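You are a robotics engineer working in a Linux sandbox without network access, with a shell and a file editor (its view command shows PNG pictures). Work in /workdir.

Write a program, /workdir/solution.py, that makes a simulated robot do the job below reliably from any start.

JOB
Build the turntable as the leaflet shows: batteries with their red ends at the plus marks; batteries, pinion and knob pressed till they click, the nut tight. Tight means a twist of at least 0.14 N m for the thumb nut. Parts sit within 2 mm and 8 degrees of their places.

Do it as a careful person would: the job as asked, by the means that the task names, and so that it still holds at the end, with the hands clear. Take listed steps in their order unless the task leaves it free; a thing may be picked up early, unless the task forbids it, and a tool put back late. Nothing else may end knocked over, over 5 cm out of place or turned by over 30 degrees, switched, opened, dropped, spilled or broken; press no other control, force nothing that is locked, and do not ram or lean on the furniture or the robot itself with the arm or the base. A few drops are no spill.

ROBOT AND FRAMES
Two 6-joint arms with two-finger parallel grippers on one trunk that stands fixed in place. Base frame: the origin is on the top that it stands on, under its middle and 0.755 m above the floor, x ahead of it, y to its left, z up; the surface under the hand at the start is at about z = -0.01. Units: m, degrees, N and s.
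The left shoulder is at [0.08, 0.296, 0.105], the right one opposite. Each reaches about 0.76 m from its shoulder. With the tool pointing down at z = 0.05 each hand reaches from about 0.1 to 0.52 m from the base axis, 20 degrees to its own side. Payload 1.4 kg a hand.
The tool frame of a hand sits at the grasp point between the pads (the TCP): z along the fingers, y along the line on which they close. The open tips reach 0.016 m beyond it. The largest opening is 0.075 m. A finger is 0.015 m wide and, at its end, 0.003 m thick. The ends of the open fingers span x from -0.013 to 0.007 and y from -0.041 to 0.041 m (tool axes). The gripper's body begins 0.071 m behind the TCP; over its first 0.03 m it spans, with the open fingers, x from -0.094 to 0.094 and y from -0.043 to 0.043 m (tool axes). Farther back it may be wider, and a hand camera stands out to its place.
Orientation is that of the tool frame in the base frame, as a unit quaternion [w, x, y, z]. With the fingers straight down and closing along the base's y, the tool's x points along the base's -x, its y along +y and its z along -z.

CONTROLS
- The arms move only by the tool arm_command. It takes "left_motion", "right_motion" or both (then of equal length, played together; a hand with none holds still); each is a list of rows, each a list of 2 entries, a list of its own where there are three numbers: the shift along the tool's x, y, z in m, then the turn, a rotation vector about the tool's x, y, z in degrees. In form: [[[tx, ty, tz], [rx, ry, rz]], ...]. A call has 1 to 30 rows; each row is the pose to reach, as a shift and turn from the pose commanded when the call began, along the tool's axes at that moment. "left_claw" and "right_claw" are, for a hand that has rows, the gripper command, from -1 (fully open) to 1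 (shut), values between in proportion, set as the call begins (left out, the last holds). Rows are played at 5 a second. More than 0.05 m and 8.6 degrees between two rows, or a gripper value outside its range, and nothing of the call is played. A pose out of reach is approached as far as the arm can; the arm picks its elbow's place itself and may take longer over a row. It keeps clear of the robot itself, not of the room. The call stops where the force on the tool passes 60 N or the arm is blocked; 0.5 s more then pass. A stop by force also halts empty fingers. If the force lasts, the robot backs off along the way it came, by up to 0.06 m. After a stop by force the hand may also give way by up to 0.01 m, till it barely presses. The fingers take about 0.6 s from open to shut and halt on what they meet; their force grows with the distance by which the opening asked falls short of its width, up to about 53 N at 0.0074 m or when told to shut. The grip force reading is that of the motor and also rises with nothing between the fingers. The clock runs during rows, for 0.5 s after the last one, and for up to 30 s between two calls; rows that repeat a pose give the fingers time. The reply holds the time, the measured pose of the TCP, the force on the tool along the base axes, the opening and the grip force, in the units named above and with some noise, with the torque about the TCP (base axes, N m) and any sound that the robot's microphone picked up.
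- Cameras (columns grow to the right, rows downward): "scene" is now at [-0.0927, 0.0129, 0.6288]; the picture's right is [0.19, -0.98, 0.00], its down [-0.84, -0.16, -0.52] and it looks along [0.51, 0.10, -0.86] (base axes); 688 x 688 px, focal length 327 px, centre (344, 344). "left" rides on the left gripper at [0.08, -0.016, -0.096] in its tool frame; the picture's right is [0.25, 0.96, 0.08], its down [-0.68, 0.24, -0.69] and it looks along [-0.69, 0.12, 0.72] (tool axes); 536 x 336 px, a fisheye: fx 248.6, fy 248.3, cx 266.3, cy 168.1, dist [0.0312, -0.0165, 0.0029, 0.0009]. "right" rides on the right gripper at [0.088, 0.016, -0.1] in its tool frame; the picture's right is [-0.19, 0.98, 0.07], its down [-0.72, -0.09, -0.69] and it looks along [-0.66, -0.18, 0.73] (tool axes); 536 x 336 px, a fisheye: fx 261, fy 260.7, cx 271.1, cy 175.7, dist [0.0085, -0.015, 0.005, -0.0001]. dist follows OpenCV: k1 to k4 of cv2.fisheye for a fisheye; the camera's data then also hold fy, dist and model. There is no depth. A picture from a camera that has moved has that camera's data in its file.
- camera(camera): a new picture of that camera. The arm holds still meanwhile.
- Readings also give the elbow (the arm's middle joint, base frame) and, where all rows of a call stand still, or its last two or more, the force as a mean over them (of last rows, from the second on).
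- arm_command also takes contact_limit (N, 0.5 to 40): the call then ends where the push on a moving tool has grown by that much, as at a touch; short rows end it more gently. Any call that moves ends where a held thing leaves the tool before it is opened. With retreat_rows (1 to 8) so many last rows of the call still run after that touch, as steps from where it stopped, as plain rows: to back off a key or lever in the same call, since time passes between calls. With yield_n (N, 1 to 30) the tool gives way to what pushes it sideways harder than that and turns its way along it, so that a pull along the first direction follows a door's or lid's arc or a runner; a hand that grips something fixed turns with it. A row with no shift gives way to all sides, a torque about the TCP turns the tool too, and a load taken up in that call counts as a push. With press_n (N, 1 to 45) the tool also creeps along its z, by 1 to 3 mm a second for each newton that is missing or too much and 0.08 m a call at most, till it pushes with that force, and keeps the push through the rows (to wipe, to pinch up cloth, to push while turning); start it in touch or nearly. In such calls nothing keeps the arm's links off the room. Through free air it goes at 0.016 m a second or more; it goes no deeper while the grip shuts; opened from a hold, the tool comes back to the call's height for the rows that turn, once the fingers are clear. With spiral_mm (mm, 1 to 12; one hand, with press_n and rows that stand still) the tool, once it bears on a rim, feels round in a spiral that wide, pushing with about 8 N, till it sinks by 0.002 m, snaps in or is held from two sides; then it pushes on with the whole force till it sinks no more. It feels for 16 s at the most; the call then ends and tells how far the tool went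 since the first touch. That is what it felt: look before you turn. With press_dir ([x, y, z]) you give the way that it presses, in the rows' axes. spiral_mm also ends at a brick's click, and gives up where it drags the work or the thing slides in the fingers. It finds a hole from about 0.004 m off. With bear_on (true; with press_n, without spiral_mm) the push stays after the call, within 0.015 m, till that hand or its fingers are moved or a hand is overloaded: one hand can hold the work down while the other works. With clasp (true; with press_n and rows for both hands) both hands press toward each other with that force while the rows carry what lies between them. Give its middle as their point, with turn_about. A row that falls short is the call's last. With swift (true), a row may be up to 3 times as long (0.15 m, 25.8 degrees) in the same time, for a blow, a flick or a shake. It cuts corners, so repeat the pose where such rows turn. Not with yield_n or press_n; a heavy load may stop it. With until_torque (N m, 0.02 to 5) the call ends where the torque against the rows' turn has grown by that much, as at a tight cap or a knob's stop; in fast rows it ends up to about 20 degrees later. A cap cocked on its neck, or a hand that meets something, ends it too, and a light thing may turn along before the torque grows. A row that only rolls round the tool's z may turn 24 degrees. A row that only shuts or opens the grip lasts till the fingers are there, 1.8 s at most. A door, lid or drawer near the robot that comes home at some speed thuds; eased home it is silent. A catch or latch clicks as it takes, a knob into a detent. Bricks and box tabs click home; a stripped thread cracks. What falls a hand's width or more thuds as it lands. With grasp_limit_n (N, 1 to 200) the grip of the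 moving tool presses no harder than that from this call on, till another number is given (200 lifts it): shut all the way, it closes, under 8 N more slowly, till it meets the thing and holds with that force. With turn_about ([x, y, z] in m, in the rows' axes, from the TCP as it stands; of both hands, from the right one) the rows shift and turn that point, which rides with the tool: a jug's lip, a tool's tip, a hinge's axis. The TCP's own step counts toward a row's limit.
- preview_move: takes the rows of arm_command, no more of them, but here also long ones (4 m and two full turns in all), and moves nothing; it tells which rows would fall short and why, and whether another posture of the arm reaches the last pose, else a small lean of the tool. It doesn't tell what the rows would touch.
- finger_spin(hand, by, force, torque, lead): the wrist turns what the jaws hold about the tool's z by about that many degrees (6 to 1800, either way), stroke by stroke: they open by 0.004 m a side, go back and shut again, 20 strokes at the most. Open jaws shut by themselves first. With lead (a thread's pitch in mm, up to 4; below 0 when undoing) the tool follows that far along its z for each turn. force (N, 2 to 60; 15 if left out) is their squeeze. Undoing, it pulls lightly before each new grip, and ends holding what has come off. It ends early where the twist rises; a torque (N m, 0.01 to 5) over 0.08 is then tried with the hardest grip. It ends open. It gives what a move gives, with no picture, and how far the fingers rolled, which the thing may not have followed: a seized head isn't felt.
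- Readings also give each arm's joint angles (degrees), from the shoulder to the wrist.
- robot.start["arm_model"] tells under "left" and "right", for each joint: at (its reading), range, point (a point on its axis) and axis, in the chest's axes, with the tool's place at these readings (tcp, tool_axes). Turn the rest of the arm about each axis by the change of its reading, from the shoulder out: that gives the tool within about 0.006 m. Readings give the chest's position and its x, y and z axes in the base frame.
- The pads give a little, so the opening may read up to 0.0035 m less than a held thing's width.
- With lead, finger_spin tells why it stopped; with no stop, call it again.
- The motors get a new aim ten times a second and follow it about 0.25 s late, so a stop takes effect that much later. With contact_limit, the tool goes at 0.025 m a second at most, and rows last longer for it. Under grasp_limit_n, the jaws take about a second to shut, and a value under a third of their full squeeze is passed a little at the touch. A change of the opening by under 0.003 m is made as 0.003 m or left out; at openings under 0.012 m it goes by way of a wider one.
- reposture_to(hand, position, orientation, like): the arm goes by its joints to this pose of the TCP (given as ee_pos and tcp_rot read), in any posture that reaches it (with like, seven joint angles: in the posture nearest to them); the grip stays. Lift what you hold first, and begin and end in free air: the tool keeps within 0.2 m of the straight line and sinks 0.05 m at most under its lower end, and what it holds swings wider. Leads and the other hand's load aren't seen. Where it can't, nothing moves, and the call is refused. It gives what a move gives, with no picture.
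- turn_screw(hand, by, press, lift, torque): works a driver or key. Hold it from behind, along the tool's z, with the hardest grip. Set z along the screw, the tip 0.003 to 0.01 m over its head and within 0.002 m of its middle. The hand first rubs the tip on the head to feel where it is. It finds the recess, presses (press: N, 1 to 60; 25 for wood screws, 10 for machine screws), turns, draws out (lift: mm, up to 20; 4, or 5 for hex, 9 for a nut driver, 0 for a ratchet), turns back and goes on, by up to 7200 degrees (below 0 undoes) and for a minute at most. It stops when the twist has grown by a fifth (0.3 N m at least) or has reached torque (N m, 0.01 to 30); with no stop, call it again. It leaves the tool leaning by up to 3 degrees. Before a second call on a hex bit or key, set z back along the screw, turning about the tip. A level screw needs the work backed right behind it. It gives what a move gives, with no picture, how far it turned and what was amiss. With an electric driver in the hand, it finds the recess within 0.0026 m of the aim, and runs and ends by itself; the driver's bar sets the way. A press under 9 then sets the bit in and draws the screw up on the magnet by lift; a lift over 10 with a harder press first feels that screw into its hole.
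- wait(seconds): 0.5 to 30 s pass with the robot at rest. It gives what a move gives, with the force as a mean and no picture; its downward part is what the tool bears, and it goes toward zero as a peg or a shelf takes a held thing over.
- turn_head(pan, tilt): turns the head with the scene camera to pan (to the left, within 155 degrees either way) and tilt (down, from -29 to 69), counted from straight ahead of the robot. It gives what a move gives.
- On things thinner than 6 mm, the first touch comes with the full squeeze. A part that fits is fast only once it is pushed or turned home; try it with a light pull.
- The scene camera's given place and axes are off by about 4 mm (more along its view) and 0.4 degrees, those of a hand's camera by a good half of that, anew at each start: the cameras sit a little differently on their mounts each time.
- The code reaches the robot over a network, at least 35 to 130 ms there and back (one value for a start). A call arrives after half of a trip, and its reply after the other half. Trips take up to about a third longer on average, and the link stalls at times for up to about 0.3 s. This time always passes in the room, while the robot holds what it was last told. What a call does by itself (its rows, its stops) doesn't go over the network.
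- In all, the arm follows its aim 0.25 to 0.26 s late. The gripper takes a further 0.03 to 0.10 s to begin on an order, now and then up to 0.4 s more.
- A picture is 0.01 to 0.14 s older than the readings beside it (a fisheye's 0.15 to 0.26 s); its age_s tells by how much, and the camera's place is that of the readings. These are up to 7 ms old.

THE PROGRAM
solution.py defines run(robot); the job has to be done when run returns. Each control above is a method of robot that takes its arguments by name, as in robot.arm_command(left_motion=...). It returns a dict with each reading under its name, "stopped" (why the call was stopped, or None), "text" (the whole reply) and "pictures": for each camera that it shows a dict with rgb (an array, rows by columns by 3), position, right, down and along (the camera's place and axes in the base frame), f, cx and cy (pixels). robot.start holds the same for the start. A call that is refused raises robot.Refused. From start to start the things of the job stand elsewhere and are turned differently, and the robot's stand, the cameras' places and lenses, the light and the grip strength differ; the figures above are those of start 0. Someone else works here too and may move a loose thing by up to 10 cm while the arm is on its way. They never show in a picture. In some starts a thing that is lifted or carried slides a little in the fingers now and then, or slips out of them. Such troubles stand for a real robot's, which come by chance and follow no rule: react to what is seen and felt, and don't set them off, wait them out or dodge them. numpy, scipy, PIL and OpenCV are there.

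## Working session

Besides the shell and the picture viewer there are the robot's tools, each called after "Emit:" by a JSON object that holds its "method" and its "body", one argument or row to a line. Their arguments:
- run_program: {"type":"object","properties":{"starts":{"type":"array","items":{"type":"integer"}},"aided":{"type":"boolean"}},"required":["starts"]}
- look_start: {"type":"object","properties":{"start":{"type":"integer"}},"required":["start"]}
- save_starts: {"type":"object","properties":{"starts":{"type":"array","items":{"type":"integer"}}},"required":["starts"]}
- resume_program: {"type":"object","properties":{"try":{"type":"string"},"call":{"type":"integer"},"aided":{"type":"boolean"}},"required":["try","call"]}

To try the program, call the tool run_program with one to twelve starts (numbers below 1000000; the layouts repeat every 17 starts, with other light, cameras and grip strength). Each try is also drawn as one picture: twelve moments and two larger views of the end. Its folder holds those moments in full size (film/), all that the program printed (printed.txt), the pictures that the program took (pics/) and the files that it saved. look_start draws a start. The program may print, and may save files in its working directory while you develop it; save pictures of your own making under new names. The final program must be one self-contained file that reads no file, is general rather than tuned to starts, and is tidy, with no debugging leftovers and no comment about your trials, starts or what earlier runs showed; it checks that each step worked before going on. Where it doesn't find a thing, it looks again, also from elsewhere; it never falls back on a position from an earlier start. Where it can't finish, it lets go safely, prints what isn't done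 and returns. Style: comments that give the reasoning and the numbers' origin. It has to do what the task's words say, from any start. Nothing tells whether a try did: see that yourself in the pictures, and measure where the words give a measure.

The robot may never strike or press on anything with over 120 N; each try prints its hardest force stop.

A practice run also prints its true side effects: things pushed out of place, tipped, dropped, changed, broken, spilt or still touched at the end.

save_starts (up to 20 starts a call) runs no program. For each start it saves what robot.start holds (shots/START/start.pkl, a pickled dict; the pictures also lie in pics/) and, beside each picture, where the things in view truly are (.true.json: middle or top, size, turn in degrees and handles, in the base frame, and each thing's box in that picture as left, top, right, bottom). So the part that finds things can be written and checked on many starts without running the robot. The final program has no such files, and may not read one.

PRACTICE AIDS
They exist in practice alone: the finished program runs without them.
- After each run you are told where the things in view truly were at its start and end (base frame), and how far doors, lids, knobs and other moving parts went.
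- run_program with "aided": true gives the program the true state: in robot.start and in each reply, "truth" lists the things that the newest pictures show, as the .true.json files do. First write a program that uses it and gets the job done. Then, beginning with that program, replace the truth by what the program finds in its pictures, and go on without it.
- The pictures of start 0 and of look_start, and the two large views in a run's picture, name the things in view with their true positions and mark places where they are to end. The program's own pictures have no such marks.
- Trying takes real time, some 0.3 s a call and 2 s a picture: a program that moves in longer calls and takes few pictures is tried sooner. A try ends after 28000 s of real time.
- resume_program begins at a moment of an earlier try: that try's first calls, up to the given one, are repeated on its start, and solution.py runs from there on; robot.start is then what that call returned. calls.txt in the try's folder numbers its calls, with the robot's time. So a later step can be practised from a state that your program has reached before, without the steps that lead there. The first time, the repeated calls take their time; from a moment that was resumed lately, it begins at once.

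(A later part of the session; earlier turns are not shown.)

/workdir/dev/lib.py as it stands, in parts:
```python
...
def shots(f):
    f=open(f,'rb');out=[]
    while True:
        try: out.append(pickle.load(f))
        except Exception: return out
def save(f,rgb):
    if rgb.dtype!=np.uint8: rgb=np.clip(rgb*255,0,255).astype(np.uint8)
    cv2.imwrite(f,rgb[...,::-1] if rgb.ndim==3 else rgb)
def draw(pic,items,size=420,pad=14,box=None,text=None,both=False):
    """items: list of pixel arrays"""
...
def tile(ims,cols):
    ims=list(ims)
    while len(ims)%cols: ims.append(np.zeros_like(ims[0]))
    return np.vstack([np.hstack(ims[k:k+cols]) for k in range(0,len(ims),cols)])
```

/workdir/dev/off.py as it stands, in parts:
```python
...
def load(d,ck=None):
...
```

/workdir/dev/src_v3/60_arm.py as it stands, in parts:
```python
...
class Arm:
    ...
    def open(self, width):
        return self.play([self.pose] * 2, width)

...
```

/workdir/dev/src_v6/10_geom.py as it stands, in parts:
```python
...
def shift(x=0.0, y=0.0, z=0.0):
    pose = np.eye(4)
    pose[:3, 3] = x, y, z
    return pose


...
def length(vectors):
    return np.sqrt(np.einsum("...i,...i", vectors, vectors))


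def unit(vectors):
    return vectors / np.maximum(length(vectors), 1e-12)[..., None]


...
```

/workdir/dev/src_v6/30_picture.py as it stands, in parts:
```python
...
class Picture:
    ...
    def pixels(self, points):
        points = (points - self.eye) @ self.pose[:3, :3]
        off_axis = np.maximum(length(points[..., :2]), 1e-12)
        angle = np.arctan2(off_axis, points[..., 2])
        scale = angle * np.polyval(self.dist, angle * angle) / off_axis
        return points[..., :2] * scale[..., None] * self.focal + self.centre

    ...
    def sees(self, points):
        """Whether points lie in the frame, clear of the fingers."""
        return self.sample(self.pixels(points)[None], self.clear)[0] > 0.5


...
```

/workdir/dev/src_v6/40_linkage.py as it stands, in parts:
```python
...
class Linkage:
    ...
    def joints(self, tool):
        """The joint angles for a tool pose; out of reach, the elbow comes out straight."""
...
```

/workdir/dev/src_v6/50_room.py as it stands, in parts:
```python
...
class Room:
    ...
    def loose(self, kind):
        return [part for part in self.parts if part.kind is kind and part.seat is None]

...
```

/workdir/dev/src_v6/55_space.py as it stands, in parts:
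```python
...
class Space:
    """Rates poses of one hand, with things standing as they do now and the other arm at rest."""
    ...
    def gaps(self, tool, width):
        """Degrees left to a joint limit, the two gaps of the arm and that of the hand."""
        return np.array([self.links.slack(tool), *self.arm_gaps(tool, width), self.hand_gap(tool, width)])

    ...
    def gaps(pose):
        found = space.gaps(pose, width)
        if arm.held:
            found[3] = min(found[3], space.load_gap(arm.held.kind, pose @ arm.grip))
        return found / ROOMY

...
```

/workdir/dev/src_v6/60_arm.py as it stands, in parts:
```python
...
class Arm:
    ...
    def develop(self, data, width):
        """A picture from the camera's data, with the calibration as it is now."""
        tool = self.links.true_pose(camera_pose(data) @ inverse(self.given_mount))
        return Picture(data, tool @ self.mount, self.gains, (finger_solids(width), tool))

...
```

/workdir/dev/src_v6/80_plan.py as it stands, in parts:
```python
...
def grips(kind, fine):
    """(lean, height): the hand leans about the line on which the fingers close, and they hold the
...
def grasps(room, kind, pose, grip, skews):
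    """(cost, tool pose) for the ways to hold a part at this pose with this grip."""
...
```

View /tmp/a.png

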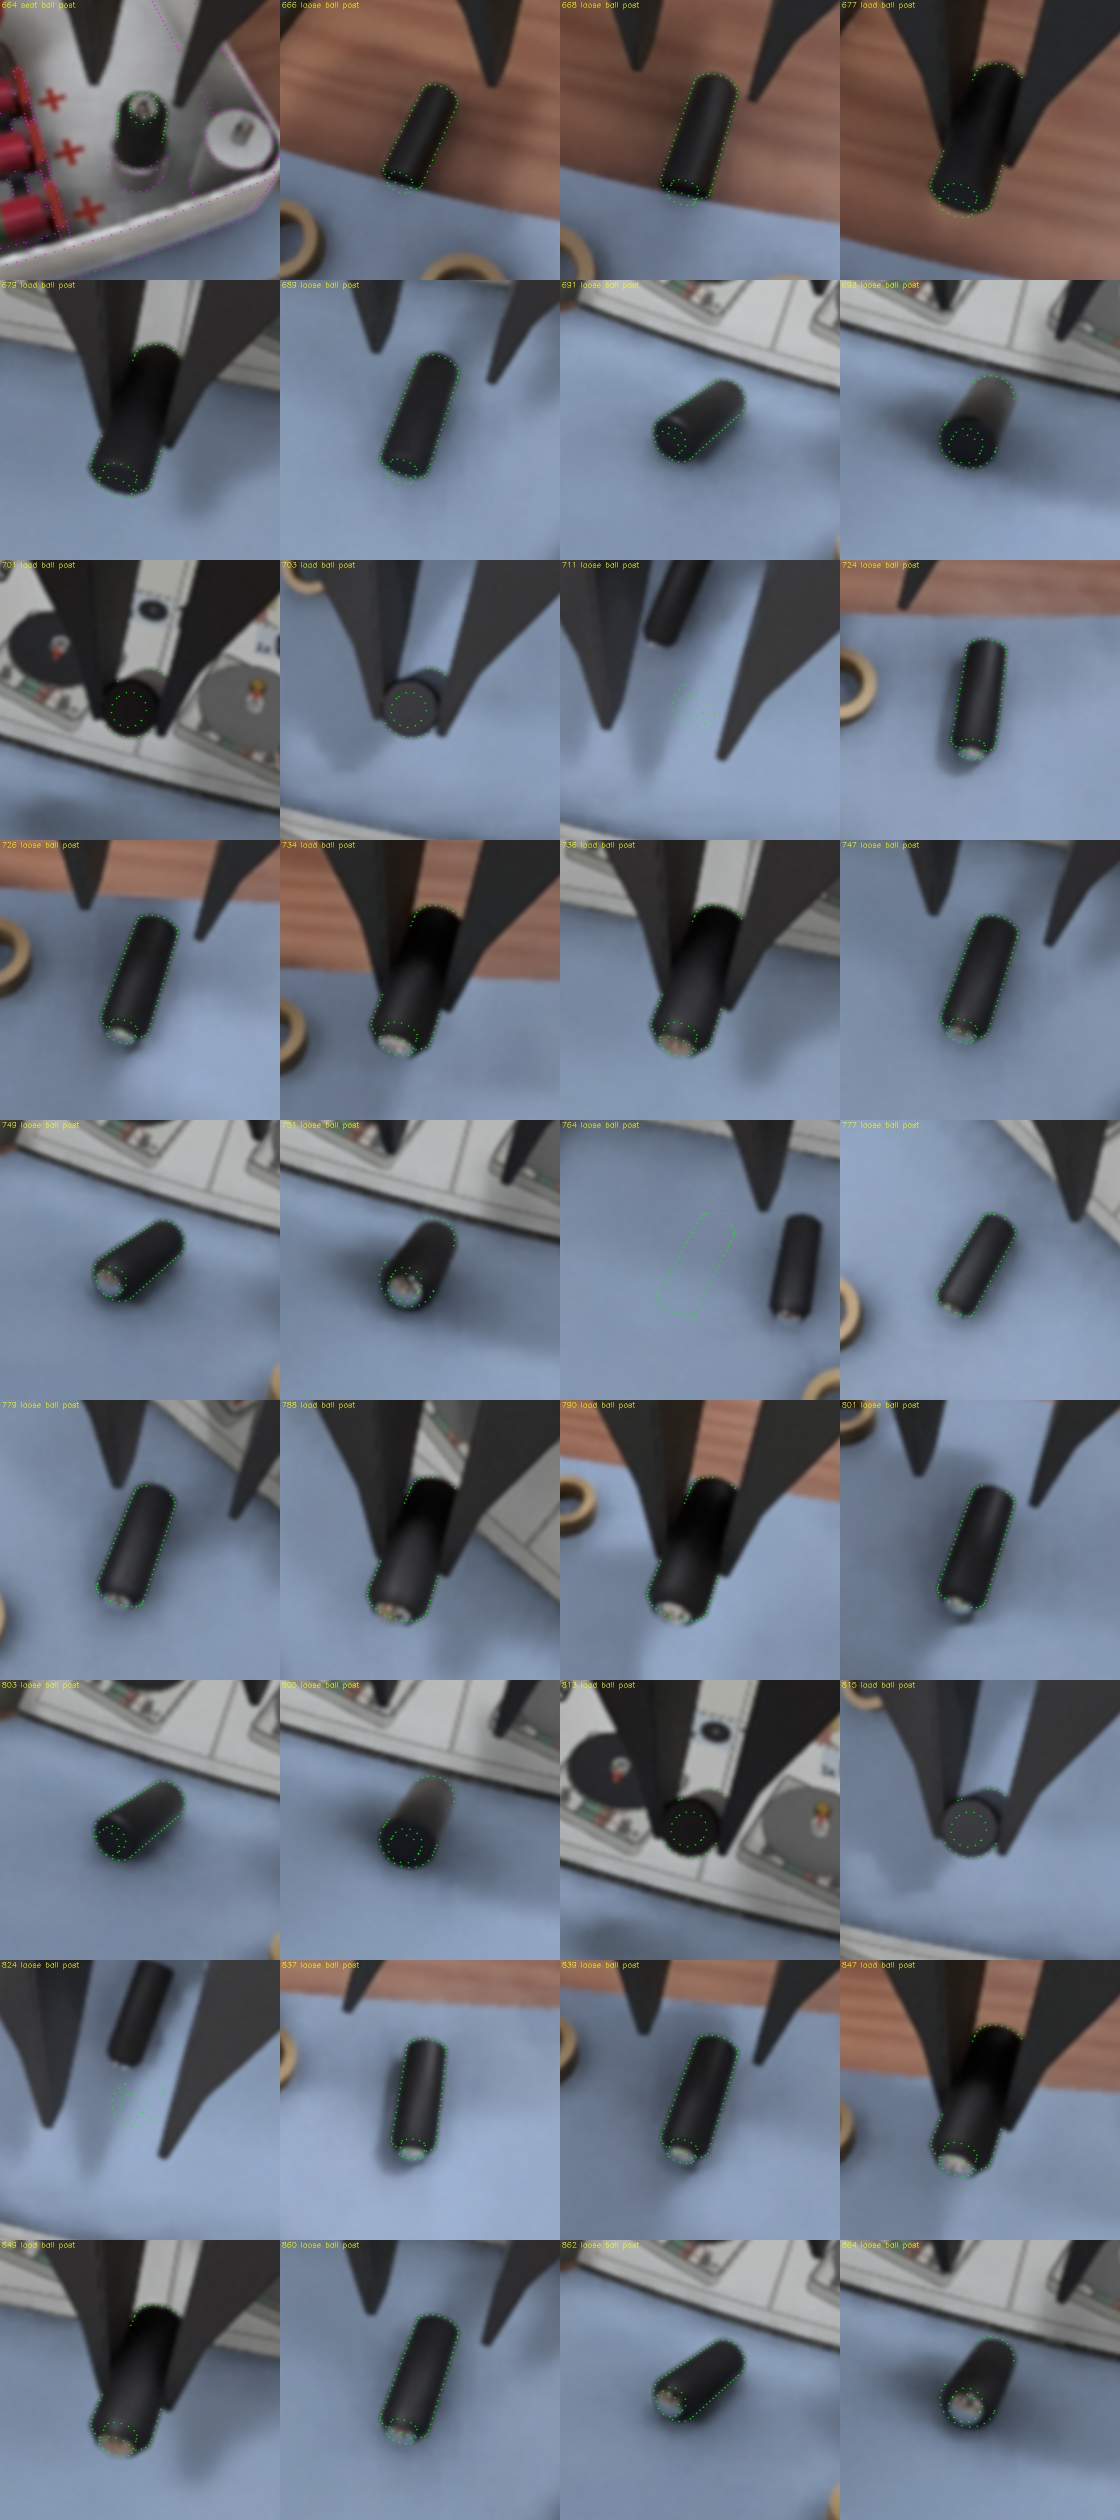

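```bash
cd /workdir && dev/lg 039_start0 750 765 190 | grep -v preview | head -40; echo; dev/lg 039_start12 868 985 230 | grep -v preview | head -60
```

```text
 #750 t1129.2 l 3 [15.9 50.9 17.3] -> [177.8 619.8 58.6] F [0.8, -2.9, -0.1] w 29.7 0.0 
loose ball post [-0.55 -0.34 0.23] [0.26 0.15 0. ] 0.21 47 mark 0.19
TROUBLE the ball post isn't where it was
 #752 t1130.5 l 3 [-27.5 1.7 -29. ] -> [179.1 622. 95.8] F [0.1, 0.0, 0.0] w 29.7 0.0 
 #753 t1133.3 l 10 [-29.2 2.7 -10.9] {'claw': -1.0} -> [191.5 621.9 127.2] F [-0.6, -1.8, -1.3] w 74.5 0.0 
 #755 t1135.2 l 5 [-37.1 -6.1 4. ] {'claw': -1.0} -> [225.4 610.6 123.4] F [-1.0, 0.7, -0.5] w 74.5 0.0 
 #757 t1141.2 l 25 [60.4 55.2 -7. ] {'claw': -1.0} -> [155.2 648.7 129.1] F [0.4, 1.3, 0.8] w 74.5 0.0 
 #759 t1148.2 l 28 [2.3 29.4 -6.5] {'claw': -1.0} -> [154. 619.1 126. ] F [-0.2, 0.3, 1.0] w 74.5 0.1 
 #761 t1150.8 l 9 [-40.3 -82.7 -14.2] {'claw': -1.0} -> [195.5 535.6 120.5] F [0.8, 1.5, 1.6] w 74.5 0.1 
FIND ball post 0 0.75 [201.27 610.08 6.78] [1. -0. -0.05]
CHECKPOINT ball post 762 t 1150.8 cpu 255 01:06:56
plan ball post [201.27 610.08 6.78] 22.2 [[179.0, 610.0, 7.0], (0, -90.0, 20.0), [222.0, 610.0, 7.0], (0, 47.0, 32.0), [200.0, 610.0, -1.0], (0, 0.0, 29.0), [212.0, 246.0, 6.0]]
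 #763 t1162.5 l 9 [-28.3 16.9 43.9] {'claw': 0.2} -> [196. 570. 81.1] F [-0.4, -0.5, 0.4] w 30.1 0.0 
loose ball post [0. 0. 0.] [-0. -0. -0.] 0.0 52 mark 0.0
TROUBLE the ball post isn't where it was
 #765 t1164.0 l 4 [-1.6 1.6 -39.9] -> [196. 569.5 115.1] F [0.1, 0.4, -0.4] w 30.1 0.0 

 #868 t1300.9 l 3 [0. 0. 0.] {'claw': 0.33} -> [182.2 112.1 59.9] F [-0.2, -0.1, 1.2] w 24.6 0.0 
 #869 t1302.3 l 4 [1.6 -0.9 -45. ] -> [180.9 114.6 99.6] F [-0.3, 0.0, -1.1] w 24.6 0.0 
housing [-0.14 0.88 0.02 0. 0.03 0.02] 0.67 475
SEAT speed knob [0.11 -0.11 0.59] [-0.02 -0.4 0. ] 0.97 31
TRUTH speed knob [0.179, 0.107, 0.051] -162.0 0 belief-true [-1.1 -0.5 -0.1] foot in housing [-84.43 -89.54 42. ]
CHECKPOINT thumb nut 870 t 1302.3 cpu 296 01:13:49
plan thumb nut [118.8 -357.02 5.81] inf []
plan thumb nut [118.8 -357.02 5.81] inf []
plan thumb nut [118.8 -357.02 5.81] 32.1 [[119.0, -357.0, -1.0], (1, 24.0, 12.0), [140.0, -70.0, -10.0], (0, 0.0, 10.0), [266.0, 191.0, 76.0]]
 #977 t1317.5 l 16 [241.5 196.8 -41.4] -> [214.9 421.1 152.2] F [-1.6, 0.3, -0.3] w 24.6 0.2 
way 0.5 11
 #978 t1321.9 r 11 [132.1 -51.4 71.9] {'claw': -0.12} -> [145.2 -349.3 91. ] F [-0.4, 0.2, -0.4] w 41.7 0.0 stopped in row 11 (right hand): the arm was blocked (arm near the robot's body); the commanded pose is now the measured on
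TROUBLE stopped in row 11 (right hand): the arm was blocked (arm near the robot's body); the commanded pose is now the measured one
 #979 t1323.1 r 4 [15.8 -0.7 -36.9] -> [145.8 -349. 115.7] F [0.1, -0.3, -1.4] w 41.7 0.1 right hand out of reach, approached as far as the arm can: row 3 (row 3: joint 4 at its end (1 is at the shoulder); short by 0.014 m and 0.0
TROUBLE a pose was out of reach
 #980 t1323.9 r 3 [15.8 -0.7 -36.8] -> [145.8 -349. 115.7] F [-1.6, 0.4, -1.6] w 41.7 0.1 right hand out of reach, approached as far as the arm can: row 1 (row 1: joint 4 at its end (1 is at the shoulder); short by 0.019 m and 0.0
TROUBLE a pose was out of reach
 #981 t1324.7 r 3 [15.8 -0.7 -36.8] -> [146.3 -348.6 116.9] F [-0.9, 0.3, -0.1] w 41.7 0.0 right hand out of reach, approached as far as the arm can: row 1 (row 1: joint 4 at its end (1 is at the shoulder); short by 0.021 m and 0.
TROUBLE a pose was out of reach
 #982 t1325.5 r 4 [15.8 -0.8 -36.8] -> [146.3 -348.6 116.9] F [-0.5, 0.3, -1.6] w 41.7 0.0 right hand out of reach, approached as far as the arm can: row 1 (row 1: joint 4 at its end (1 is at the shoulder); short by 0.014 m and 0.
TROUBLE a pose was out of reach
 #983 t1326.3 r 4 [15.8 -0.8 -36.8] -> [146.8 -348.9 116.9] F [-1.4, -0.1, -0.5] w 41.7 0.0 right hand out of reach, approached as far as the arm can: row 1 (row 1: joint 4 at its end (1 is at the shoulder); short by 0.012 m and 0
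TROUBLE a pose was out of reach
Traceback (most recent call last):
 File "/workdir/src/95_run.py", line 58, in fill
 self.free_hands()
 ~~~~~~~~~~~~~~~^^
 File "/workdir/src/95_run.py", line 34, in free_hands
 arm.lift(40)
 ~~~~~~~~^^^^
 File "/workdir/src/60_arm.py", line 105, in lift
 self.slide(self.links.raised(self.pose, height))
 ~~~~~~~~~~^^^^^^^^^^^^^^^^^^^^^^^^^^^^^^^^^^^^^^
 File "/workdir/src/60_arm.py", line 102, in slide
 self.follow([nudged(start, move * k / count) for k in range(1, count + 1)] + [target], **options)
 ~~~~~~~~~~~^^^^^^^^^^^^^^^^^^^^^^^^^^^^^^^^^^^^^^^^^^^^^^^^^^^^^^^^^^^^^^^^^^^^^^^^^^^^^^^^^^^^^^
 File "/workdir/src/60_arm.py", line 95, in follow
 self.play(poses[first:first + 30], **options)
 ~~~~~~~~~^^^^^^^^^^^^^^^^^^^^^^^^^^^^^^^^^^^^
 File "/workdir/src/60_arm.py", line 85, in play
 return self.send([difference(self.reading, self.links.reading(pose)) for pose in poses], width, **options)
 ~~~~~~~~~^^^^^^^^^^^^^^^^^^^^^^^^^^^^^^^^^^^^^^^^^^^^^^^^^^^^^^^^^^^^^^^^^^^^^^^^^^^^^^^^^^^^^^^^^^
 File "/workdir/src/60_arm.py", line 79, in send
 raise Trouble("a pose was out of reach")
lib.Trouble: a pose was out of reach

During handling of the above exception, another exception occurred:

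Traceback (most recent call last):
 File "/workdir/dev/hook.py", line 67, in dev_run
 job.build();log('BUILT');print('built')
 ~~~~~~~~~^^
 File "/workdir/src/95_run.py", line 75, in build
 self.fill(self.seats[0])
 ~~~~~~~~~^^^^^^^^^^^^^^^
 File "/workdir/src/95_run.py", line 67, in fill
 log('TROUBLE', trouble); on_trouble()
 ~~~~~~~~~~^^
 File "/workdir/dev/hook.py", line 46, in on_trouble
 if OPT['troubles']<0: raise Halt('troubles')
```

```bash
cd /workdir && cat dev/tp.py dev/off.py | head -90; dev/lg 039_start12 870 977 260 | grep preview | sed 's/#[0-9]* //' | sed 's/[0-9]\.[0-9]*/N/g' | sort | uniq -c | sort -rn | head; grep -A0 "#979\|#978" runs/039_start12/log.txt | cut -c1-900
```

```text
import sys;sys.path.insert(0,'/workdir/dev')
from off import *
for d in sys.argv[1:]:
    st=pickle.load(open(f'/tmp/room{d}.pkl','rb'));room=st['room'];arms=st['arms'];t0=time.time();o=[]
    for a in arms: a.reading=a.links.reading(a.rest);a.reaches=lambda t:True
    for seat in leaflet_steps([-1]*3):
        s=seat.kind.name[:4].upper()
        for i in range(4):
            t1=time.time()
            try: g=next_leg(room,arms,seat)
            except Trouble as e: s+=' FAIL';part=room.loose(seat.kind)[0];s+=str((part.middle*1e3).round());break
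            part=g.part;t=g.tool;w=opening_for(part.kind,part.pose,t);c=Space(g.arm,part).cost(t,w)
            s+=f' {g.arm.side[0]}{angle_between(t[:3,2],-part.pose[:3,2]):.0f}'+(f'(c{c:.0f} t{angle_between(t[:3,2],-UP):.0f} w{w:.0f})' if c>2 or t[2,2]>-.99 else '')+(f'[{time.time()-t1:.0f}s]' if time.time()-t1>4 else '')
            if g.stop is None: break
            part.pose=g.stop
        part.seat=seat.pose;room.place(room.housing,room.housing.pose)
        if s[4:]!=' l0': o.append(s)
    print(d,round(time.time()-t0),'; '.join(o))
# offline helpers
import sys;sys.path.insert(0,'/workdir/dev')
import lib
from lib import *
class _S: log=open('/tmp/off.log','w',buffering=1);n=0;truth=None
lib.SPY=_S
def load(d,ck=None):
    f=sorted(glob.glob(d+'/ck*.pkl'),key=lambda f:int(f.split('ck')[-1][:-4]))[-1] if ck is None else f'{d}/ck{ck}.pkl'
    st=pickle.load(open(f,'rb'));sh=shots(d+'/shots.pk');T={}
    for s in sh:
        for t in s['truth'] or []:
            k=(t['name'],)+tuple(np.round(t['centre'],3))
            if not any(o[0]==k[0] and length(np.array(o[1:])-k[1:])<.005 for o in T): T[k]=t
    A={a.side:a for a in st['arms']}
    for a in st['arms']: a.rest=a.lookout(40 if a.side=='left' else 0)
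    return st,A,sh,list(T.values())
def named(T,n): return [t for t in T if t['name']==n]
def true_housing(T):
    h=named(T,'turntable housing')[0];l=named(T,'turntable leaflet')[0]
    yaw=heading(np.array(l['centre'])-h['centre'])-heading([.125,.3195])
    return shift(*h['centre'][:2],h['foot_top_z'][0])@turn(z=yaw)
def true_board(T): return true_housing(T)@shift(.05,-.043)
def dirs(n): return sorted(glob.glob(f'/workdir/runs/{n}_*'),key=lambda d:int(d.split('start')[1]))
def survey_data(d):
    st,A,sh,T=load(d);room=st['room'];room.parts=[room.board,Part(FEET,np.eye(4))]+[p for p in room.parts if p.kind.name in('housing','platter')]
    return st,A,room,T,[A[s['cam']].develop(s,s['read'][s['cam']+'_gripper_width']*1e3) for s in sh[2:]]
class Replay:
    """feeds recorded pictures back, for the steps up to the survey's end"""
def rebuild(d):
    """calibration from the recorded shots of a run"""
    sh=shots(d+'/shots.pk');room=Room();arms=[]
    class R: start=None
    for side in('left','right'):
        s=[s for s in sh if s['cam']==side][0];R.start=dict(s['read'],pictures={side:s});a=Arm(R,side,room);arms.append(a)
        a.look=lambda a=a,s=s:a.develop(s,a.width);calibrate_mount(a);del a.look;a.robot=None
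    arms[0].other,arms[1].other=arms[::-1];A={a.side:a for a in arms}
    S=[(A[s['cam']],s) for s in sh[2:16]];find_board(room,developed(S))
    for a in arms: balance_colours(a,developed(S,a))
    room.housing=find_big(room,HOUSING,developed(S));platter=find_big(room,PLATTER,developed(S));room.parts+=[room.housing,platter];sg=[]
    for i,s in enumerate(sh[16:38]):
        arm=A[s['cam']];part=platter if 10<=i<18 else room.housing;arm.reading=camera_pose(s)@inverse(arm.given_mount)
        fit=sight(room,part,arm.develop(s,75),spread(30,30,6,10),slide=40)
        if fit.support>.6 and fit.count>60:
            sg.append((arm,arm.reading,part,inverse(arm.pose)@fit.pose,np.linalg.inv(np.linalg.cholesky(fit.doubt+spread(1,1,.2,.2)))));solve_links(arms,sg)
    room.board.pose[2,3]=room.housing.pose[2,3];find_board(room,developed(S))
    pickle.dump(dict(arms=arms,room=room),open(d+'/ck999.pkl','wb'))
     32  preview every row is in reach
     12  preview right hand would fall short: row 1, 2 (row 1: the arm would meet the robot's body; short by N m and N degrees; no clear posture reaches the last pose from here; it does with the tool turned by [N, 1N, -N] degrees about the base axes)
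      8  preview right hand would fall short: row 1, 2 (row 1: the arm would meet the robot's body; short by N m and N degrees; no clear posture reaches the last pose from here; it does with the tool turned by [1N, N, -N] degrees about the base axes)
      8  preview right hand would fall short: row 1, 2 (row 1: the arm would meet the robot's body; short by N m and N degrees; no clear posture reaches the last pose from here; it does with the tool turned by [-N, 1N, -N] degrees about the base axes)
      5  preview right hand would fall short: row 1, 2 (row 1: the arm would meet the other arm; short by N m and 9N degrees; another posture of the arm reaches the last pose)
      4  preview right hand would fall short: row 1, 2 (row 1: the arm would meet the robot's body; short by N m and N degrees; no clear posture reaches the last pose from here; it does with the tool turned by [1N, 2N, -N] degrees about the base axes)
      4  preview right hand would fall short: row 1, 2 (row 1: the arm would meet the robot's body; short by N m and 1N degrees; no clear posture reaches the last pose from here; it does with the tool turned by [N, 1N, -N] degrees about the base axes)
      4  preview right hand would fall short: row 1, 2 (row 1: the arm would meet the other arm; short by N m and 8N degrees; another posture of the arm reaches the last pose)
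      3  preview right hand would fall short: row 1, 2 (row 1: the arm would meet the other arm; short by N m and 5N degrees; another posture of the arm reaches the last pose)
      3  preview right hand would fall short: row 1, 2 (row 1: joint 6 at its end (1 is at the shoulder); short by N m and 7N degrees; another posture of the arm reaches the last pose)
  #978 t1321.9 r 11 [132.1 -51.4  71.9] {'claw': -0.12} -> [ 145.2 -349.3   91. ] F [-0.4, 0.2, -0.4] w 41.7 0.0 stopped in row 11 (right hand): the arm was blocked (arm near the robot's body); the commanded pose is now the measured one stops so far: 1 | stopped in row 11 (right hand): the arm was blocked (arm near the robot's body); the commanded pose is now the measured one
--
  #979 t1323.1 r 4 [ 15.8  -0.7 -36.9]  -> [ 145.8 -349.   115.7] F [0.1, -0.3, -1.4] w 41.7 0.1  right hand out of reach, approached as far as the arm can: row 3 (row 3: joint 4 at its end (1 is at the shoulder); short by 0.014 m and 0.0 degrees) | stops so far: 1
```

```bash
cd /workdir && cat > /tmp/f.py <<'E'
import sys;sys.path.insert(0,'/workdir/dev')
from off import *
job=pickle.load(open('runs/039_start12/ck870.pkl','rb'));room=job.room;a=job.arms[1];print(a.side,a.links.errors)
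part=room.loose(NUT)[0];sp=Space(a,part)
for grip in grips(NUT,True):
    o=[]
    for c,t in grasps(room,NUT,part.pose,grip,(0,)):
        g=sp.gaps(t,42)
        if g[0]>0 and g[3]>-.003 and g[1]>-.022: o.append((c,t,g))
    for c,t,g in o[::2]:
        print(grip[0],round(c,1),a.links.joints(t).round(0),(g*[1,1e3,1e3,1e3]).round(0),'up40',(sp.gaps(shift(z=.04)@t,42)*[1,1e3,1e3,1e3]).round(0),'back40',(sp.gaps(t@shift(z=-.04),42)*[1,1e3,1e3,1e3]).round(0),'out',(sp.gaps(shift(*.03*unit((t[:3,3]-a.links.base)*[1,1,0])+.04*UP)@t,42)*[1,1e3,1e3,1e3]).round(0))
E
python /tmp/f.py; ls /tmp/room*.pkl; python - <<'E'
import glob,json,numpy as np
seen={}
for f in sorted(glob.glob('/workdir/shots/*/pics/*scene.true.json')):
    n=int(f.split('/')[3])
    d=json.load(open(f));d=d if isinstance(d,list) else d.get('things',d)
    o=[]
    for t in d:
        c=np.array(t.get('centre',t.get('middle',[9,9,9])))[:2]
        r=min(np.hypot(*(c-[.06,.3])),np.hypot(*(c-[.06,-.3])))
        if r<.14: o.append((t['name'],(c*1e3).round().tolist(),round(r*1e3)))
    if o: print(n,n%17,o)
E
```

```text
right [-0.41 -0.81  0.35 -1.26  2.32 -0.36  0.13  0.1   0.69  0.32 -0.69  0.4  -0.87  0.11 -0.25 -0.05 -1.16 -4.95  1.76]
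-24 1.4 [ -23.  -40.  154.   75.  -23. -111.] [  2. -21.  14.  -1.] up40 [ -0. -18.  14.  21.] back40 [ -8. -16.  26.  22.] out [ 6.  9. -5. 31.]
-24 1.4 [-65. -39. 153.  76.  22. 115.] [  3. -21. -53.  -2.] up40 [ -0. -16. -53.  19.] back40 [ -7. -14. -65.  16.] out [  7.   9. -74.  23.]
0 0.0 [-73. -43. 155.  67.  -0. -65.] [  9. -20. -51.  -2.] up40 [  8. -20. -51.  21.] back40 [  8. -20. -51.  21.] out [ 13.   9. -70.  28.]
0 0.0 [-70. -40. 155.  65.  -0. -56.] [ 10. -19. -57.  -2.] up40 [  9. -19. -57.  20.] back40 [  9. -19. -57.  20.] out [ 15.   9. -75.  25.]
0 0.0 [-67. -38. 154.  64.  -0. -47.] [ 11. -22. -61.  -2.] up40 [ 11. -21. -61.  16.] back40 [ 11. -21. -61.  16.] out [ 16.   5. -79.  25.]
0 0.0 [-64. -36. 153.  62.  -0. -39.] [ 11. -21. -62.  -2.] up40 [ 12. -16. -62.  17.] back40 [ 12. -16. -62.  17.] out [ 17.   1. -80.  25.]
0 0.0 [-20. -38. 154.  64.   0.  50.] [ 11. -21.  -8.   3.] up40 [ 11. -21.  -8.  18.] back40 [ 11. -21.  -8.  18.] out [ 16.   7. -28.  25.]
0 0.0 [-17. -41. 155.  66.   0.  59.] [ 10. -19. -21.   0.] up40 [ 10. -19. -21.  21.] back40 [ 10. -19. -21.  21.] out [ 15.   9. -41.  25.]
0 0.0 [-14. -44. 156.  68.   0.  68.] [  9. -21. -29.  -1.] up40 [  8. -21. -29.  20.] back40 [  8. -21. -29.  20.] out [ 13.   7. -49.  25.]
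12 0.4 [-96. -36. 156.  67.  10. -53.] [  8. -21. -62.  -2.] up40 [  7. -21. -62.  17.] back40 [  8. -21. -67.  18.] out [ 12.   6. -83.  31.]
12 0.4 [-90. -31. 154.  65.   9. -47.] [ 10. -17. -75.  -2.] up40 [  9. -17. -75.  21.] back40 [  9. -16. -81.  21.] out [ 14.  11. -97.  28.]
12 0.4 [-85. -27. 153.  64.   8. -41.] [ 12. -16. -87.  -2.] up40 [ 10. -16. -87.  21.] back40 [ 11. -16. -94.  21.] out [  14.   12. -108.   25.]
12 0.4 [-79. -24. 151.  63.   7. -35.] [ 13. -14. -95.  -2.] up40 [ 11. -16. -95.  18.] back40 [  12.  -12. -103.   19.] out [  15.    8. -115.   24.]
12 0.4 [-73. -21. 149.  62.   6. -29.] [ 15. -18. -99.  -2.] up40 [ 12.  -9. -99.  17.] back40 [  13.  -10. -107.   21.] out [  15.   10. -118.   24.]
12 0.4 [-19. -19. 148.  62.  -5.  25.] [ 17. -19.  34.   9.] up40 [ 12. -13.  34.  18.] back40 [ 13. -14.  35.  22.] out [15.  2. 14. 34.]
12 0.4 [-14. -22. 150.  62.  -6.  31.] [ 15. -16.  18.   6.] up40 [ 12. -11.  18.  17.] back40 [13. -9. 21. 20.] out [15.  4. -1. 33.]
12 0.4 [ -8. -25. 151.  63.  -7.  37.] [ 14. -17.   6.   4.] up40 [ 11. -17.   6.  19.] back40 [ 12. -17.  10.  20.] out [ 15.   9. -14.  31.]
12 0.4 [ -2. -29. 153.  64.  -8.  43.] [ 12. -16.  -3.   1.] up40 [ 10. -16.  -3.  21.] back40 [ 11. -15.   3.  22.] out [ 14.  12. -22.  30.]
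12 0.4 [  4. -33. 155.  66.  -9.  49.] [ 10. -18.  -8.  -1.] up40 [  9. -18.  -8.  20.] back40 [ 10. -17.  -1.  20.] out [ 14.  10. -27.  29.]
24 1.4 [-109.  -21.  155.   65.   16.  -39.] [  9. -19. -80.  -2.] up40 [  8. -19. -80.  16.] back40 [ 10. -17. -87.  17.] out [  13.    8. -102.   31.]
24 1.4 [-101.  -17.  152.   64.   14.  -35.] [ 12. -14. -99.  -2.] up40 [  9. -14. -99.  21.] back40 [  11.  -13. -110.   21.] out [  13.   13. -120.   29.]
24 1.4 [-93. -13. 150.  63.  13. -31.] [  15.  -12. -114.   -3.] up40 [  10.  -14. -114.   22.] back40 [  12.  -10. -127.   20.] out [  13.   14. -135.   27.]
24 1.4 [-85.  -9. 147.  63.  11. -27.] [  17.  -11. -124.   -3.] up40 [  10.  -10. -124.   19.] back40 [  12.   -5. -140.   21.] out [  13.    9. -145.   25.]
24 1.4 [-78.  -6. 145.  64.  10. -22.] [  19.  -15. -130.   -2.] up40 [  11.  -11. -130.   17.] back40 [  12.  -13. -146.   21.] out [  12.    8. -150.   24.]
24 1.4 [-15.  -5. 143.  64.  -8.  19.] [ 22. -21.  38.  10.] up40 [ 10. -18.  38.  17.] back40 [ 12. -20.  40.  25.] out [12.  0. 19. 38.]
24 1.4 [ -8.  -7. 145.  64. -10.  24.] [ 20. -13.  28.   6.] up40 [11. -8. 28. 18.] back40 [ 12. -10.  34.  23.] out [12. 12. 10. 37.]
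24 1.4 [ -0. -10. 148.  63. -12.  28.] [ 18. -10.  21.   4.] up40 [ 10. -12.  21.  20.] back40 [12. -6. 30. 22.] out [13. 11.  3. 35.]
24 1.4 [  7. -14. 150.  64. -13.  32.] [ 15. -14.  17.   2.] up40 [ 10. -14.  17.  22.] back40 [ 12. -13.  29.  22.] out [13. 14. -1. 32.]
24 1.4 [ 15. -18. 153.  64. -15.  36.] [ 12. -15.  16.   0.] up40 [  9. -15.  16.  19.] back40 [ 11. -14.  30.  20.] out [13. 12. -2. 30.]
36 3.2 [-58.  13. 135.  69.   5.  -7.] [  17.  -21. -130.   -1.] up40 [   7.  -17. -130.   24.] back40 [   8.   -4. -152.   17.] out [   6.    2. -150.   26.]
36 3.2 [-50.  13. 134.  69.   2.  -3.] [  17.  -17. -110.    0.] up40 [   7.  -13. -110.   24.] back40 [   8.   -0. -128.   20.] out [   6.    6. -129.   28.]
36 3.2 [-43.  13. 134.  69.  -0.   1.] [ 17. -16. -83.   2.] up40 [  7. -13. -83.  24.] back40 [  7.   0. -98.  25.] out [   5.    7. -103.   34.]
36 3.2 [-35.  13. 134.  69.  -3.   4.] [ 17. -18. -51.   3.] up40 [  7. -14. -51.  24.] back40 [  8.  -1. -61.  29.] out [  5.   5. -72.  39.]
36 3.2 [ -8.   8. 140.  66. -12.  16.] [ 19. -20.  41.   7.] up40 [  8. -18.  41.  17.] back40 [  9. -20.  47.  26.] out [ 8. -1. 22. 40.]
36 3.2 [ -0.   6. 142.  65. -14.  20.] [ 20. -13.  39.   4.] up40 [  9. -10.  39.  19.] back40 [ 10. -13.  49.  24.] out [10. 10. 20. 38.]
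36 3.2 [  8.   3. 145.  64. -16.  23.] [20. -8. 39.  2.] up40 [  9. -10.  39.  22.] back40 [11. -7. 53. 24.] out [11. 14. 21. 34.]
36 3.2 [ 17.  -0. 149.  64. -18.  26.] [ 17. -10.  41.   1.] up40 [ 10. -12.  41.  21.] back40 [12. -5. 59. 23.] out [12. 15. 23. 31.]
36 3.2 [ 26.  -4. 152.  63. -19.  28.] [ 14. -16.  45.  -0.] up40 [ 10. -16.  45.  15.] back40 [ 12. -14.  66.  18.] out [13. 11. 27. 29.]
/tmp/room033_start1.pkl
/tmp/room034_start1.pkl
/tmp/room12.pkl
/tmp/room15.pkl
/tmp/room18.pkl
/tmp/room20.pkl
/tmp/room23.pkl
/tmp/room26.pkl
/tmp/room34.pkl
/tmp/room47.pkl
1000 14 [('speed knob', [159.0, -264.0], 105)]
11 11 [('ball post', [165.0, 234.0], 124), ('thumb nut', [189.0, -283.0], 130), ('speed knob', [164.0, -339.0], 111)]
12 12 [('thumb nut', [119.0, -354.0], 80), ('speed knob', [161.0, -237.0], 119)]
13 13 [('speed knob', [148.0, -321.0], 90)]
14 14 [('speed knob', [159.0, -264.0], 105)]
23 6 [('battery', [194.0, -298.0], 134)]
4 4 [('pinion', [139.0, -206.0], 123), ('thumb nut', [161.0, -356.0], 115)]
47 13 [('speed knob', [147.0, -315.0], 88)]
5 5 [('thumb nut', [178.0, -287.0], 119), ('speed knob', [161.0, -367.0], 121)]
6 6 [('battery', [194.0, -298.0], 134)]
7 7 [('ball post', [149.0, 238.0], 108)]
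```

```bash
cd /workdir && grep -E "^(FIND|TROUBLE|CHECKPOINT|loose|TRUTH|down|plan|no view)" runs/039_start3/log.txt | awk '/CHECKPOINT pinion/{p=1} p' | sed 's/  */ /g' | cut -c1-150 | head -50; echo; grep -E "^(FIND|TROUBLE|CHECKPOINT|loose|TRUTH|down|plan|no view)" runs/039_start31/log.txt | awk '/CHECKPOINT ball post 663/{p=1} p' | sed 's/  */ /g' | cut -c1-150 | head -24;  grep -E "^(FIND ball|no view)" runs/039_start24/log.txt runs/039_start31/log.txt | sed 's/  */ /g' | cut -c1-150
```

```text
CHECKPOINT pinion 402 t 719.4 cpu 180 00:55:18
plan pinion [ 195.3 -207.94 5.25] 6.9 [[195.0, -208.0, -1.0], (1, 0.0, 8.0), [140.0, 50.0, -10.0], (0, 0.0, 8.0), [347.0, 204.0, 28.0]]
loose pinion [-1.24 0.03 -0.07] [0.01 0.05 0. ] 0.98 43 mark 0.73
loose pinion [ 0.23 -0.03 0.36] [-0.01 -0.02 -0. ] 0.68 50 mark 0.46
TRUTH pinion [0.196, -0.208, 0.005] 2.0 0 belief-true [-1.9 0.1 0.5] foot in housing 
down [ 0.05 -0.46 3.56]
loose pinion [0.67 1.33 0.46] [-0.02 0.1 -0. ] 0.39 46 mark 0.27
TRUTH pinion [0.141, 0.049, -0.004] 87.0 0 belief-true [-0.3 1.9 0.4] foot in housing 
CHECKPOINT pinion 438 t 754.4 cpu 184 00:56:00
plan pinion [140.72 50.89 -3.59] 2.3 [[141.0, 51.0, -9.0], (0, 0.0, 8.0), [347.0, 204.0, 28.0]]
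loose pinion [ 0.66 -3.34 -0.07] [ 0.01 -0.04 0. ] 0.88 32 mark 0.59
loose pinion [-0.05 -0.13 -0.02] [ 0.04 0.04 -0. ] 0.19 42 mark 0.15
TROUBLE the pinion isn't where it was
FIND pinion 0 0.4 [142.14 47.04 -3.52] [ 0.03 -0.01 1. ]
FIND pinion 1 0.43 [141.35 48.51 -4.13] [-0.03 -0.04 1. ]
FIND pinion 2 0.35 [139.59 47.06 -2.38] [-0.99 0.17 0. ]
FIND pinion 3 0.35 [139.59 47.06 -2.38] [-0.99 0.17 0. ]
FIND pinion 4 0.31 [140.21 46.79 -2.7 ] [-0.49 0.87 0. ]
FIND pinion 5 0.31 [140.21 46.79 -2.7 ] [-0.49 0.87 0. ]
FIND pinion 6 0.31 [140.21 46.79 -2.7 ] [-0.49 0.87 0. ]
FIND pinion 7 0.31 [140.21 46.79 -2.7 ] [-0.49 0.87 0. ]
FIND pinion 8 0.31 [140.21 46.79 -2.7 ] [-0.49 0.87 0. ]
TROUBLE a pinion isn't to be seen
CHECKPOINT pinion 639 t 1286.6 cpu 355 01:06:45
TROUBLE no hand gets at the pinion
CHECKPOINT pinion 639 t 1286.6 cpu 355 01:06:45
TROUBLE no hand gets at the pinion
CHECKPOINT pinion 639 t 1286.6 cpu 355 01:06:45
TROUBLE no hand gets at the pinion
CHECKPOINT pinion 639 t 1286.6 cpu 355 01:06:45
TROUBLE no hand gets at the pinion
CHECKPOINT pinion 639 t 1286.6 cpu 355 01:06:45
TROUBLE no hand gets at the pinion

CHECKPOINT ball post 663 t 1073.5 cpu 237 01:05:49
plan ball post [ 307.99 -389.42 8.8 ] inf []
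plan ball post [ 307.99 -389.42 8.8 ] 52.8 [[295.0, -372.0, 9.0], (1, -98.0, 20.0), [140.0, -72.0, 1.0], (0, 47.0, 32.0), [140.0, -10.0, -7.0], (0, 0.
loose ball post [-2.28 1.15 -0.17] [-0.18 -0.01 0. ] 0.48 33 mark 0.46
loose ball post [-0.09 0.4 0.57] [-0.36 0. 0. ] 0.25 32 mark 0.24
TROUBLE the ball post isn't where it was
FIND ball post 0 0.68 [ 447.16 -388.04 0.84] [ 0.66 0.75 -0.02]
CHECKPOINT ball post 1247 t 1134.8 cpu 265 01:07:57
plan ball post [ 447.16 -388.04 8.8 ] inf []
plan ball post [ 447.16 -388.04 8.8 ] inf []
plan ball post [ 447.16 -388.04 8.8 ] inf []
TROUBLE no hand gets at the ball post
CHECKPOINT ball post 1247 t 1134.8 cpu 267 01:07:59
plan ball post [ 447.16 -388.04 8.8 ] inf []
plan ball post [ 447.16 -388.04 8.8 ] inf []
plan ball post [ 447.16 -388.04 8.8 ] inf []
TROUBLE no hand gets at the ball post
CHECKPOINT ball post 1247 t 1134.8 cpu 268 01:08:01
plan ball post [ 447.16 -388.04 8.8 ] inf []
plan ball post [ 447.16 -388.04 8.8 ] inf []
plan ball post [ 447.16 -388.04 8.8 ] inf []
TROUBLE no hand gets at the ball post
CHECKPOINT ball post 1247 t 1134.8 cpu 269 01:08:02
plan ball post [ 447.16 -388.04 8.8 ] inf []
runs/039_start24/log.txt:FIND ball post 0 0.67 [167.83 448.41 25.16] [-0.01 -0.02 1. ]
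runs/039_start24/log.txt:FIND ball post 0 0.85 [169.99 489.19 24.02] [ 0.01 -0.02 1. ]
runs/039_start24/log.txt:FIND ball post 0 0.67 [148.82 239.86 22.31] [-0. -0.01 1. ]
runs/039_start24/log.txt:FIND ball post 0 0.53 [374.4 224.45 9.3 ] [ 0.13 -0.99 0.01]
runs/039_start24/log.txt:FIND ball post 1 0.53 [374.77 218.85 9.21] [ 0.09 -1. -0. ]
runs/039_start31/log.txt:no view [0.11 0.68 0. ]
runs/039_start31/log.txt:no view [0.29 0.58 0.01]
runs/039_start31/log.txt:FIND ball post 0 0.88 [224.28 371.71 23.45] [0. 0. 1.]
runs/039_start31/log.txt:FIND ball post 0 0.63 [ 307.99 -389.42 0.61] [ 0.61 -0.79 -0.03]
runs/039_start31/log.txt:FIND ball post 0 0.76 [135.17 560.64 16.5 ] [ 0.01 -0.01 1. ]
runs/039_start31/log.txt:FIND ball post 0 0.65 [216.1 464.39 23.9 ] [ 0.01 -0. 1. ]
runs/039_start31/log.txt:FIND ball post 0 0.68 [ 447.16 -388.04 0.84] [ 0.66 0.75 -0.02]
```

```bash
cd /workdir && cat dev/tf.py dev/tf.sh; ls runs | tr '\n' ' '; cat > dev/crop.py <<'E'
# crop.py run ck x y z [lo hi] ... : nearest views of a point
import sys;sys.path.insert(0,'/workdir/dev')
from off import *
ims=[]
for spec in sys.argv[1:]:
    r,x,y,z,lo,hi=spec.split(',');d='/workdir/runs/'+r
    f=sorted(glob.glob(d+'/ck*.pkl'),key=lambda f:int(f.split('ck')[-1][:-4]))[0];job=pickle.load(open(f,'rb'));A={a.side:a for a in job.arms}
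    p=np.array([x,y,z],float)*MM
    P=[(s['n'],A[s['cam']].develop(s,s['read'][s['cam']+'_gripper_width']*1e3)) for s in shots(d+'/shots.pk') if int(lo)<=s['n']<=int(hi)]
    P=sorted([(n,v) for n,v in P if v.sees(p[None])[0]],key=lambda e:length(e[1].eye-p))[:6]
    row=[draw(v,[v.pixels(p[None])],215,pad=45,text=f'{n} {length(v.eye-p)*1e3:.0f}') for n,v in P]
    ims+=row+[np.zeros((215,215,3),np.uint8)]*(6-len(row))
save('/tmp/a.png',tile(ims,6))
E
python dev/crop.py 039_start31,308,-389,3,0,200 039_start31,447,-388,3,0,200 039_start24,375,219,9,0,200 039_start24,121,629,15,0,200 039_start3,141,48,-4,440,480 039_start3,141,48,-4,480,640; python - <<'E'
import sys;sys.path.insert(0,'/workdir/dev')
from off import *
for r in ('039_start31','039_start24'):
    T={}
    for s in shots(f'/workdir/runs/{r}/shots.pk'):
        if s['n']<200:
            for t in s['truth'] or []: T[t['name'],tuple(t['centre'])]=t['tilt']
    print([(k[1],v) for k,v in T.items() if k[0] in('ball post','battery')])
E
```

```text
import sys;sys.path.insert(0,'/workdir/dev')
from off import *
KIT=[(RED_GEAR,1),(BLUE_GEAR,1),(YELLOW_GEAR,1),(BATTERY,3),(POST,4),(KNOB,1),(NUT,1),(MOTOR,1),(PINION,1)]
for d in sys.argv[1:]:
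    st,A,room,T,P=survey_data('runs/'+(d if '_' in d else '030_start'+d));t0=time.time();o=[];ims=[];E=[]
    for kind,n in KIT:
        tr=named(T,kind.name);o.append(kind.name[:4].upper())
        for i in range(n):
            m,p=search(room,kind,P)
            t=min(tr,key=lambda t:length(t['centre']-p.middle));e=length(t['centre']-p.middle)*1e3;ti=angle_between(p.pose[:3,2],UP)
            if kind is BATTERY: ti=abs(90-ti)
            o.append(f"{m:.2f}"+(f"e{e:.0f}"+(f"t{ti:.0f}/{t['tilt']}" if max(ti,t['tilt'])>4 else '') if e<25 else 'X'))
            if m<.62:
                for v in near_views(P,p.middle)[:2]: ims.append(draw(v,[Outline(v,kind.solids,sight(room,p,v,spread(2,1,.3,.3),4).pose,[v.hand,*room.beside(p)]).pixels],200,10,text=d+' '+o[-1]))
            if e<25: straighten(room,p);room.parts.append(p);E.append((kind.name,(p.middle-t['centre'])*1e3))
    print(d,len(P),round(time.time()-t0),*o);pickle.dump((ims,E),open(f'/tmp/tf{d}.pkl','wb'));pickle.dump(st,open(f'/tmp/room{d}.pkl','wb'))
python dev/tf.py 18 47 12 15 > /tmp/o1 & python dev/tf.py 34 26 20 23 >/tmp/o2; wait; cat /tmp/o1 /tmp/o2
python - <<'F'
import sys;sys.path.insert(0,'/workdir/dev')
from off import *
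D=[pickle.load(open(f,'rb')) for f in glob.glob('/tmp/tf*.pkl')];E=sum([d[1] for d in D],[])
save('/tmp/m.png',tile(sum([d[0] for d in D],[])[:36],6))
for n in dict(E): e=np.array([v for k,v in E if k==n]);print(n,e.mean(0),e.std(0))
F
002_start13 003_start1 005_start1 005_start13 005_start3 006_start13 006_start3 007_start15 008_start15 009_start15 010_start15 011_start15 012_start15 013_start15 014_start15 015_start15 016_start15 017_start15 018_start15 019_start15 020_start15 021_start15 022_start15 023_start15 024_start15 025_start15 026_start15 027_start15 028_start15 029_start0 029_start1 029_start11 029_start12 029_start13 029_start14 029_start3 029_start4 029_start5 029_start6 029_start7 029_start9 030_start12 030_start15 030_start18 030_start20 030_start23 030_start26 030_start34 030_start4 030_start47 030_start7 031_start12 032_start1 032_start15 033_start1 033_start15 034_start1 034_start15 035_start1 035_start15 035_start3 035_start5 036_start1 037_start1 038_start1 039_start0 039_start12 039_start13 039_start15 039_start24 039_start3 039_start31 039_start43 040_start24 041_start43 [((0.224, 0.37, 0.025), 0), ((0.251, 0.431, 0.025), 0), ((0.219, 0.465, 0.025), 0), ((0.138, 0.56, 0.016), 0), ((0.477, 0.066, 0.009), 0), ((0.364, -0.066, 0.0), 0), ((0.378, 0.02, 0.0), 0), ((0.377, 0.022, 0.041), 2), ((0.141, -0.009, 0.049), 1), ((0.138, -0.007, 0.0), 0), ((0.138, -0.007, 0.043), 1), ((0.276, 0.198, 0.099), 12), ((0.278, 0.203, 0.041), 12)]Traceback (most recent call last):
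  File "<stdin>", line 7, in <module>
KeyError: 'tilt'
```

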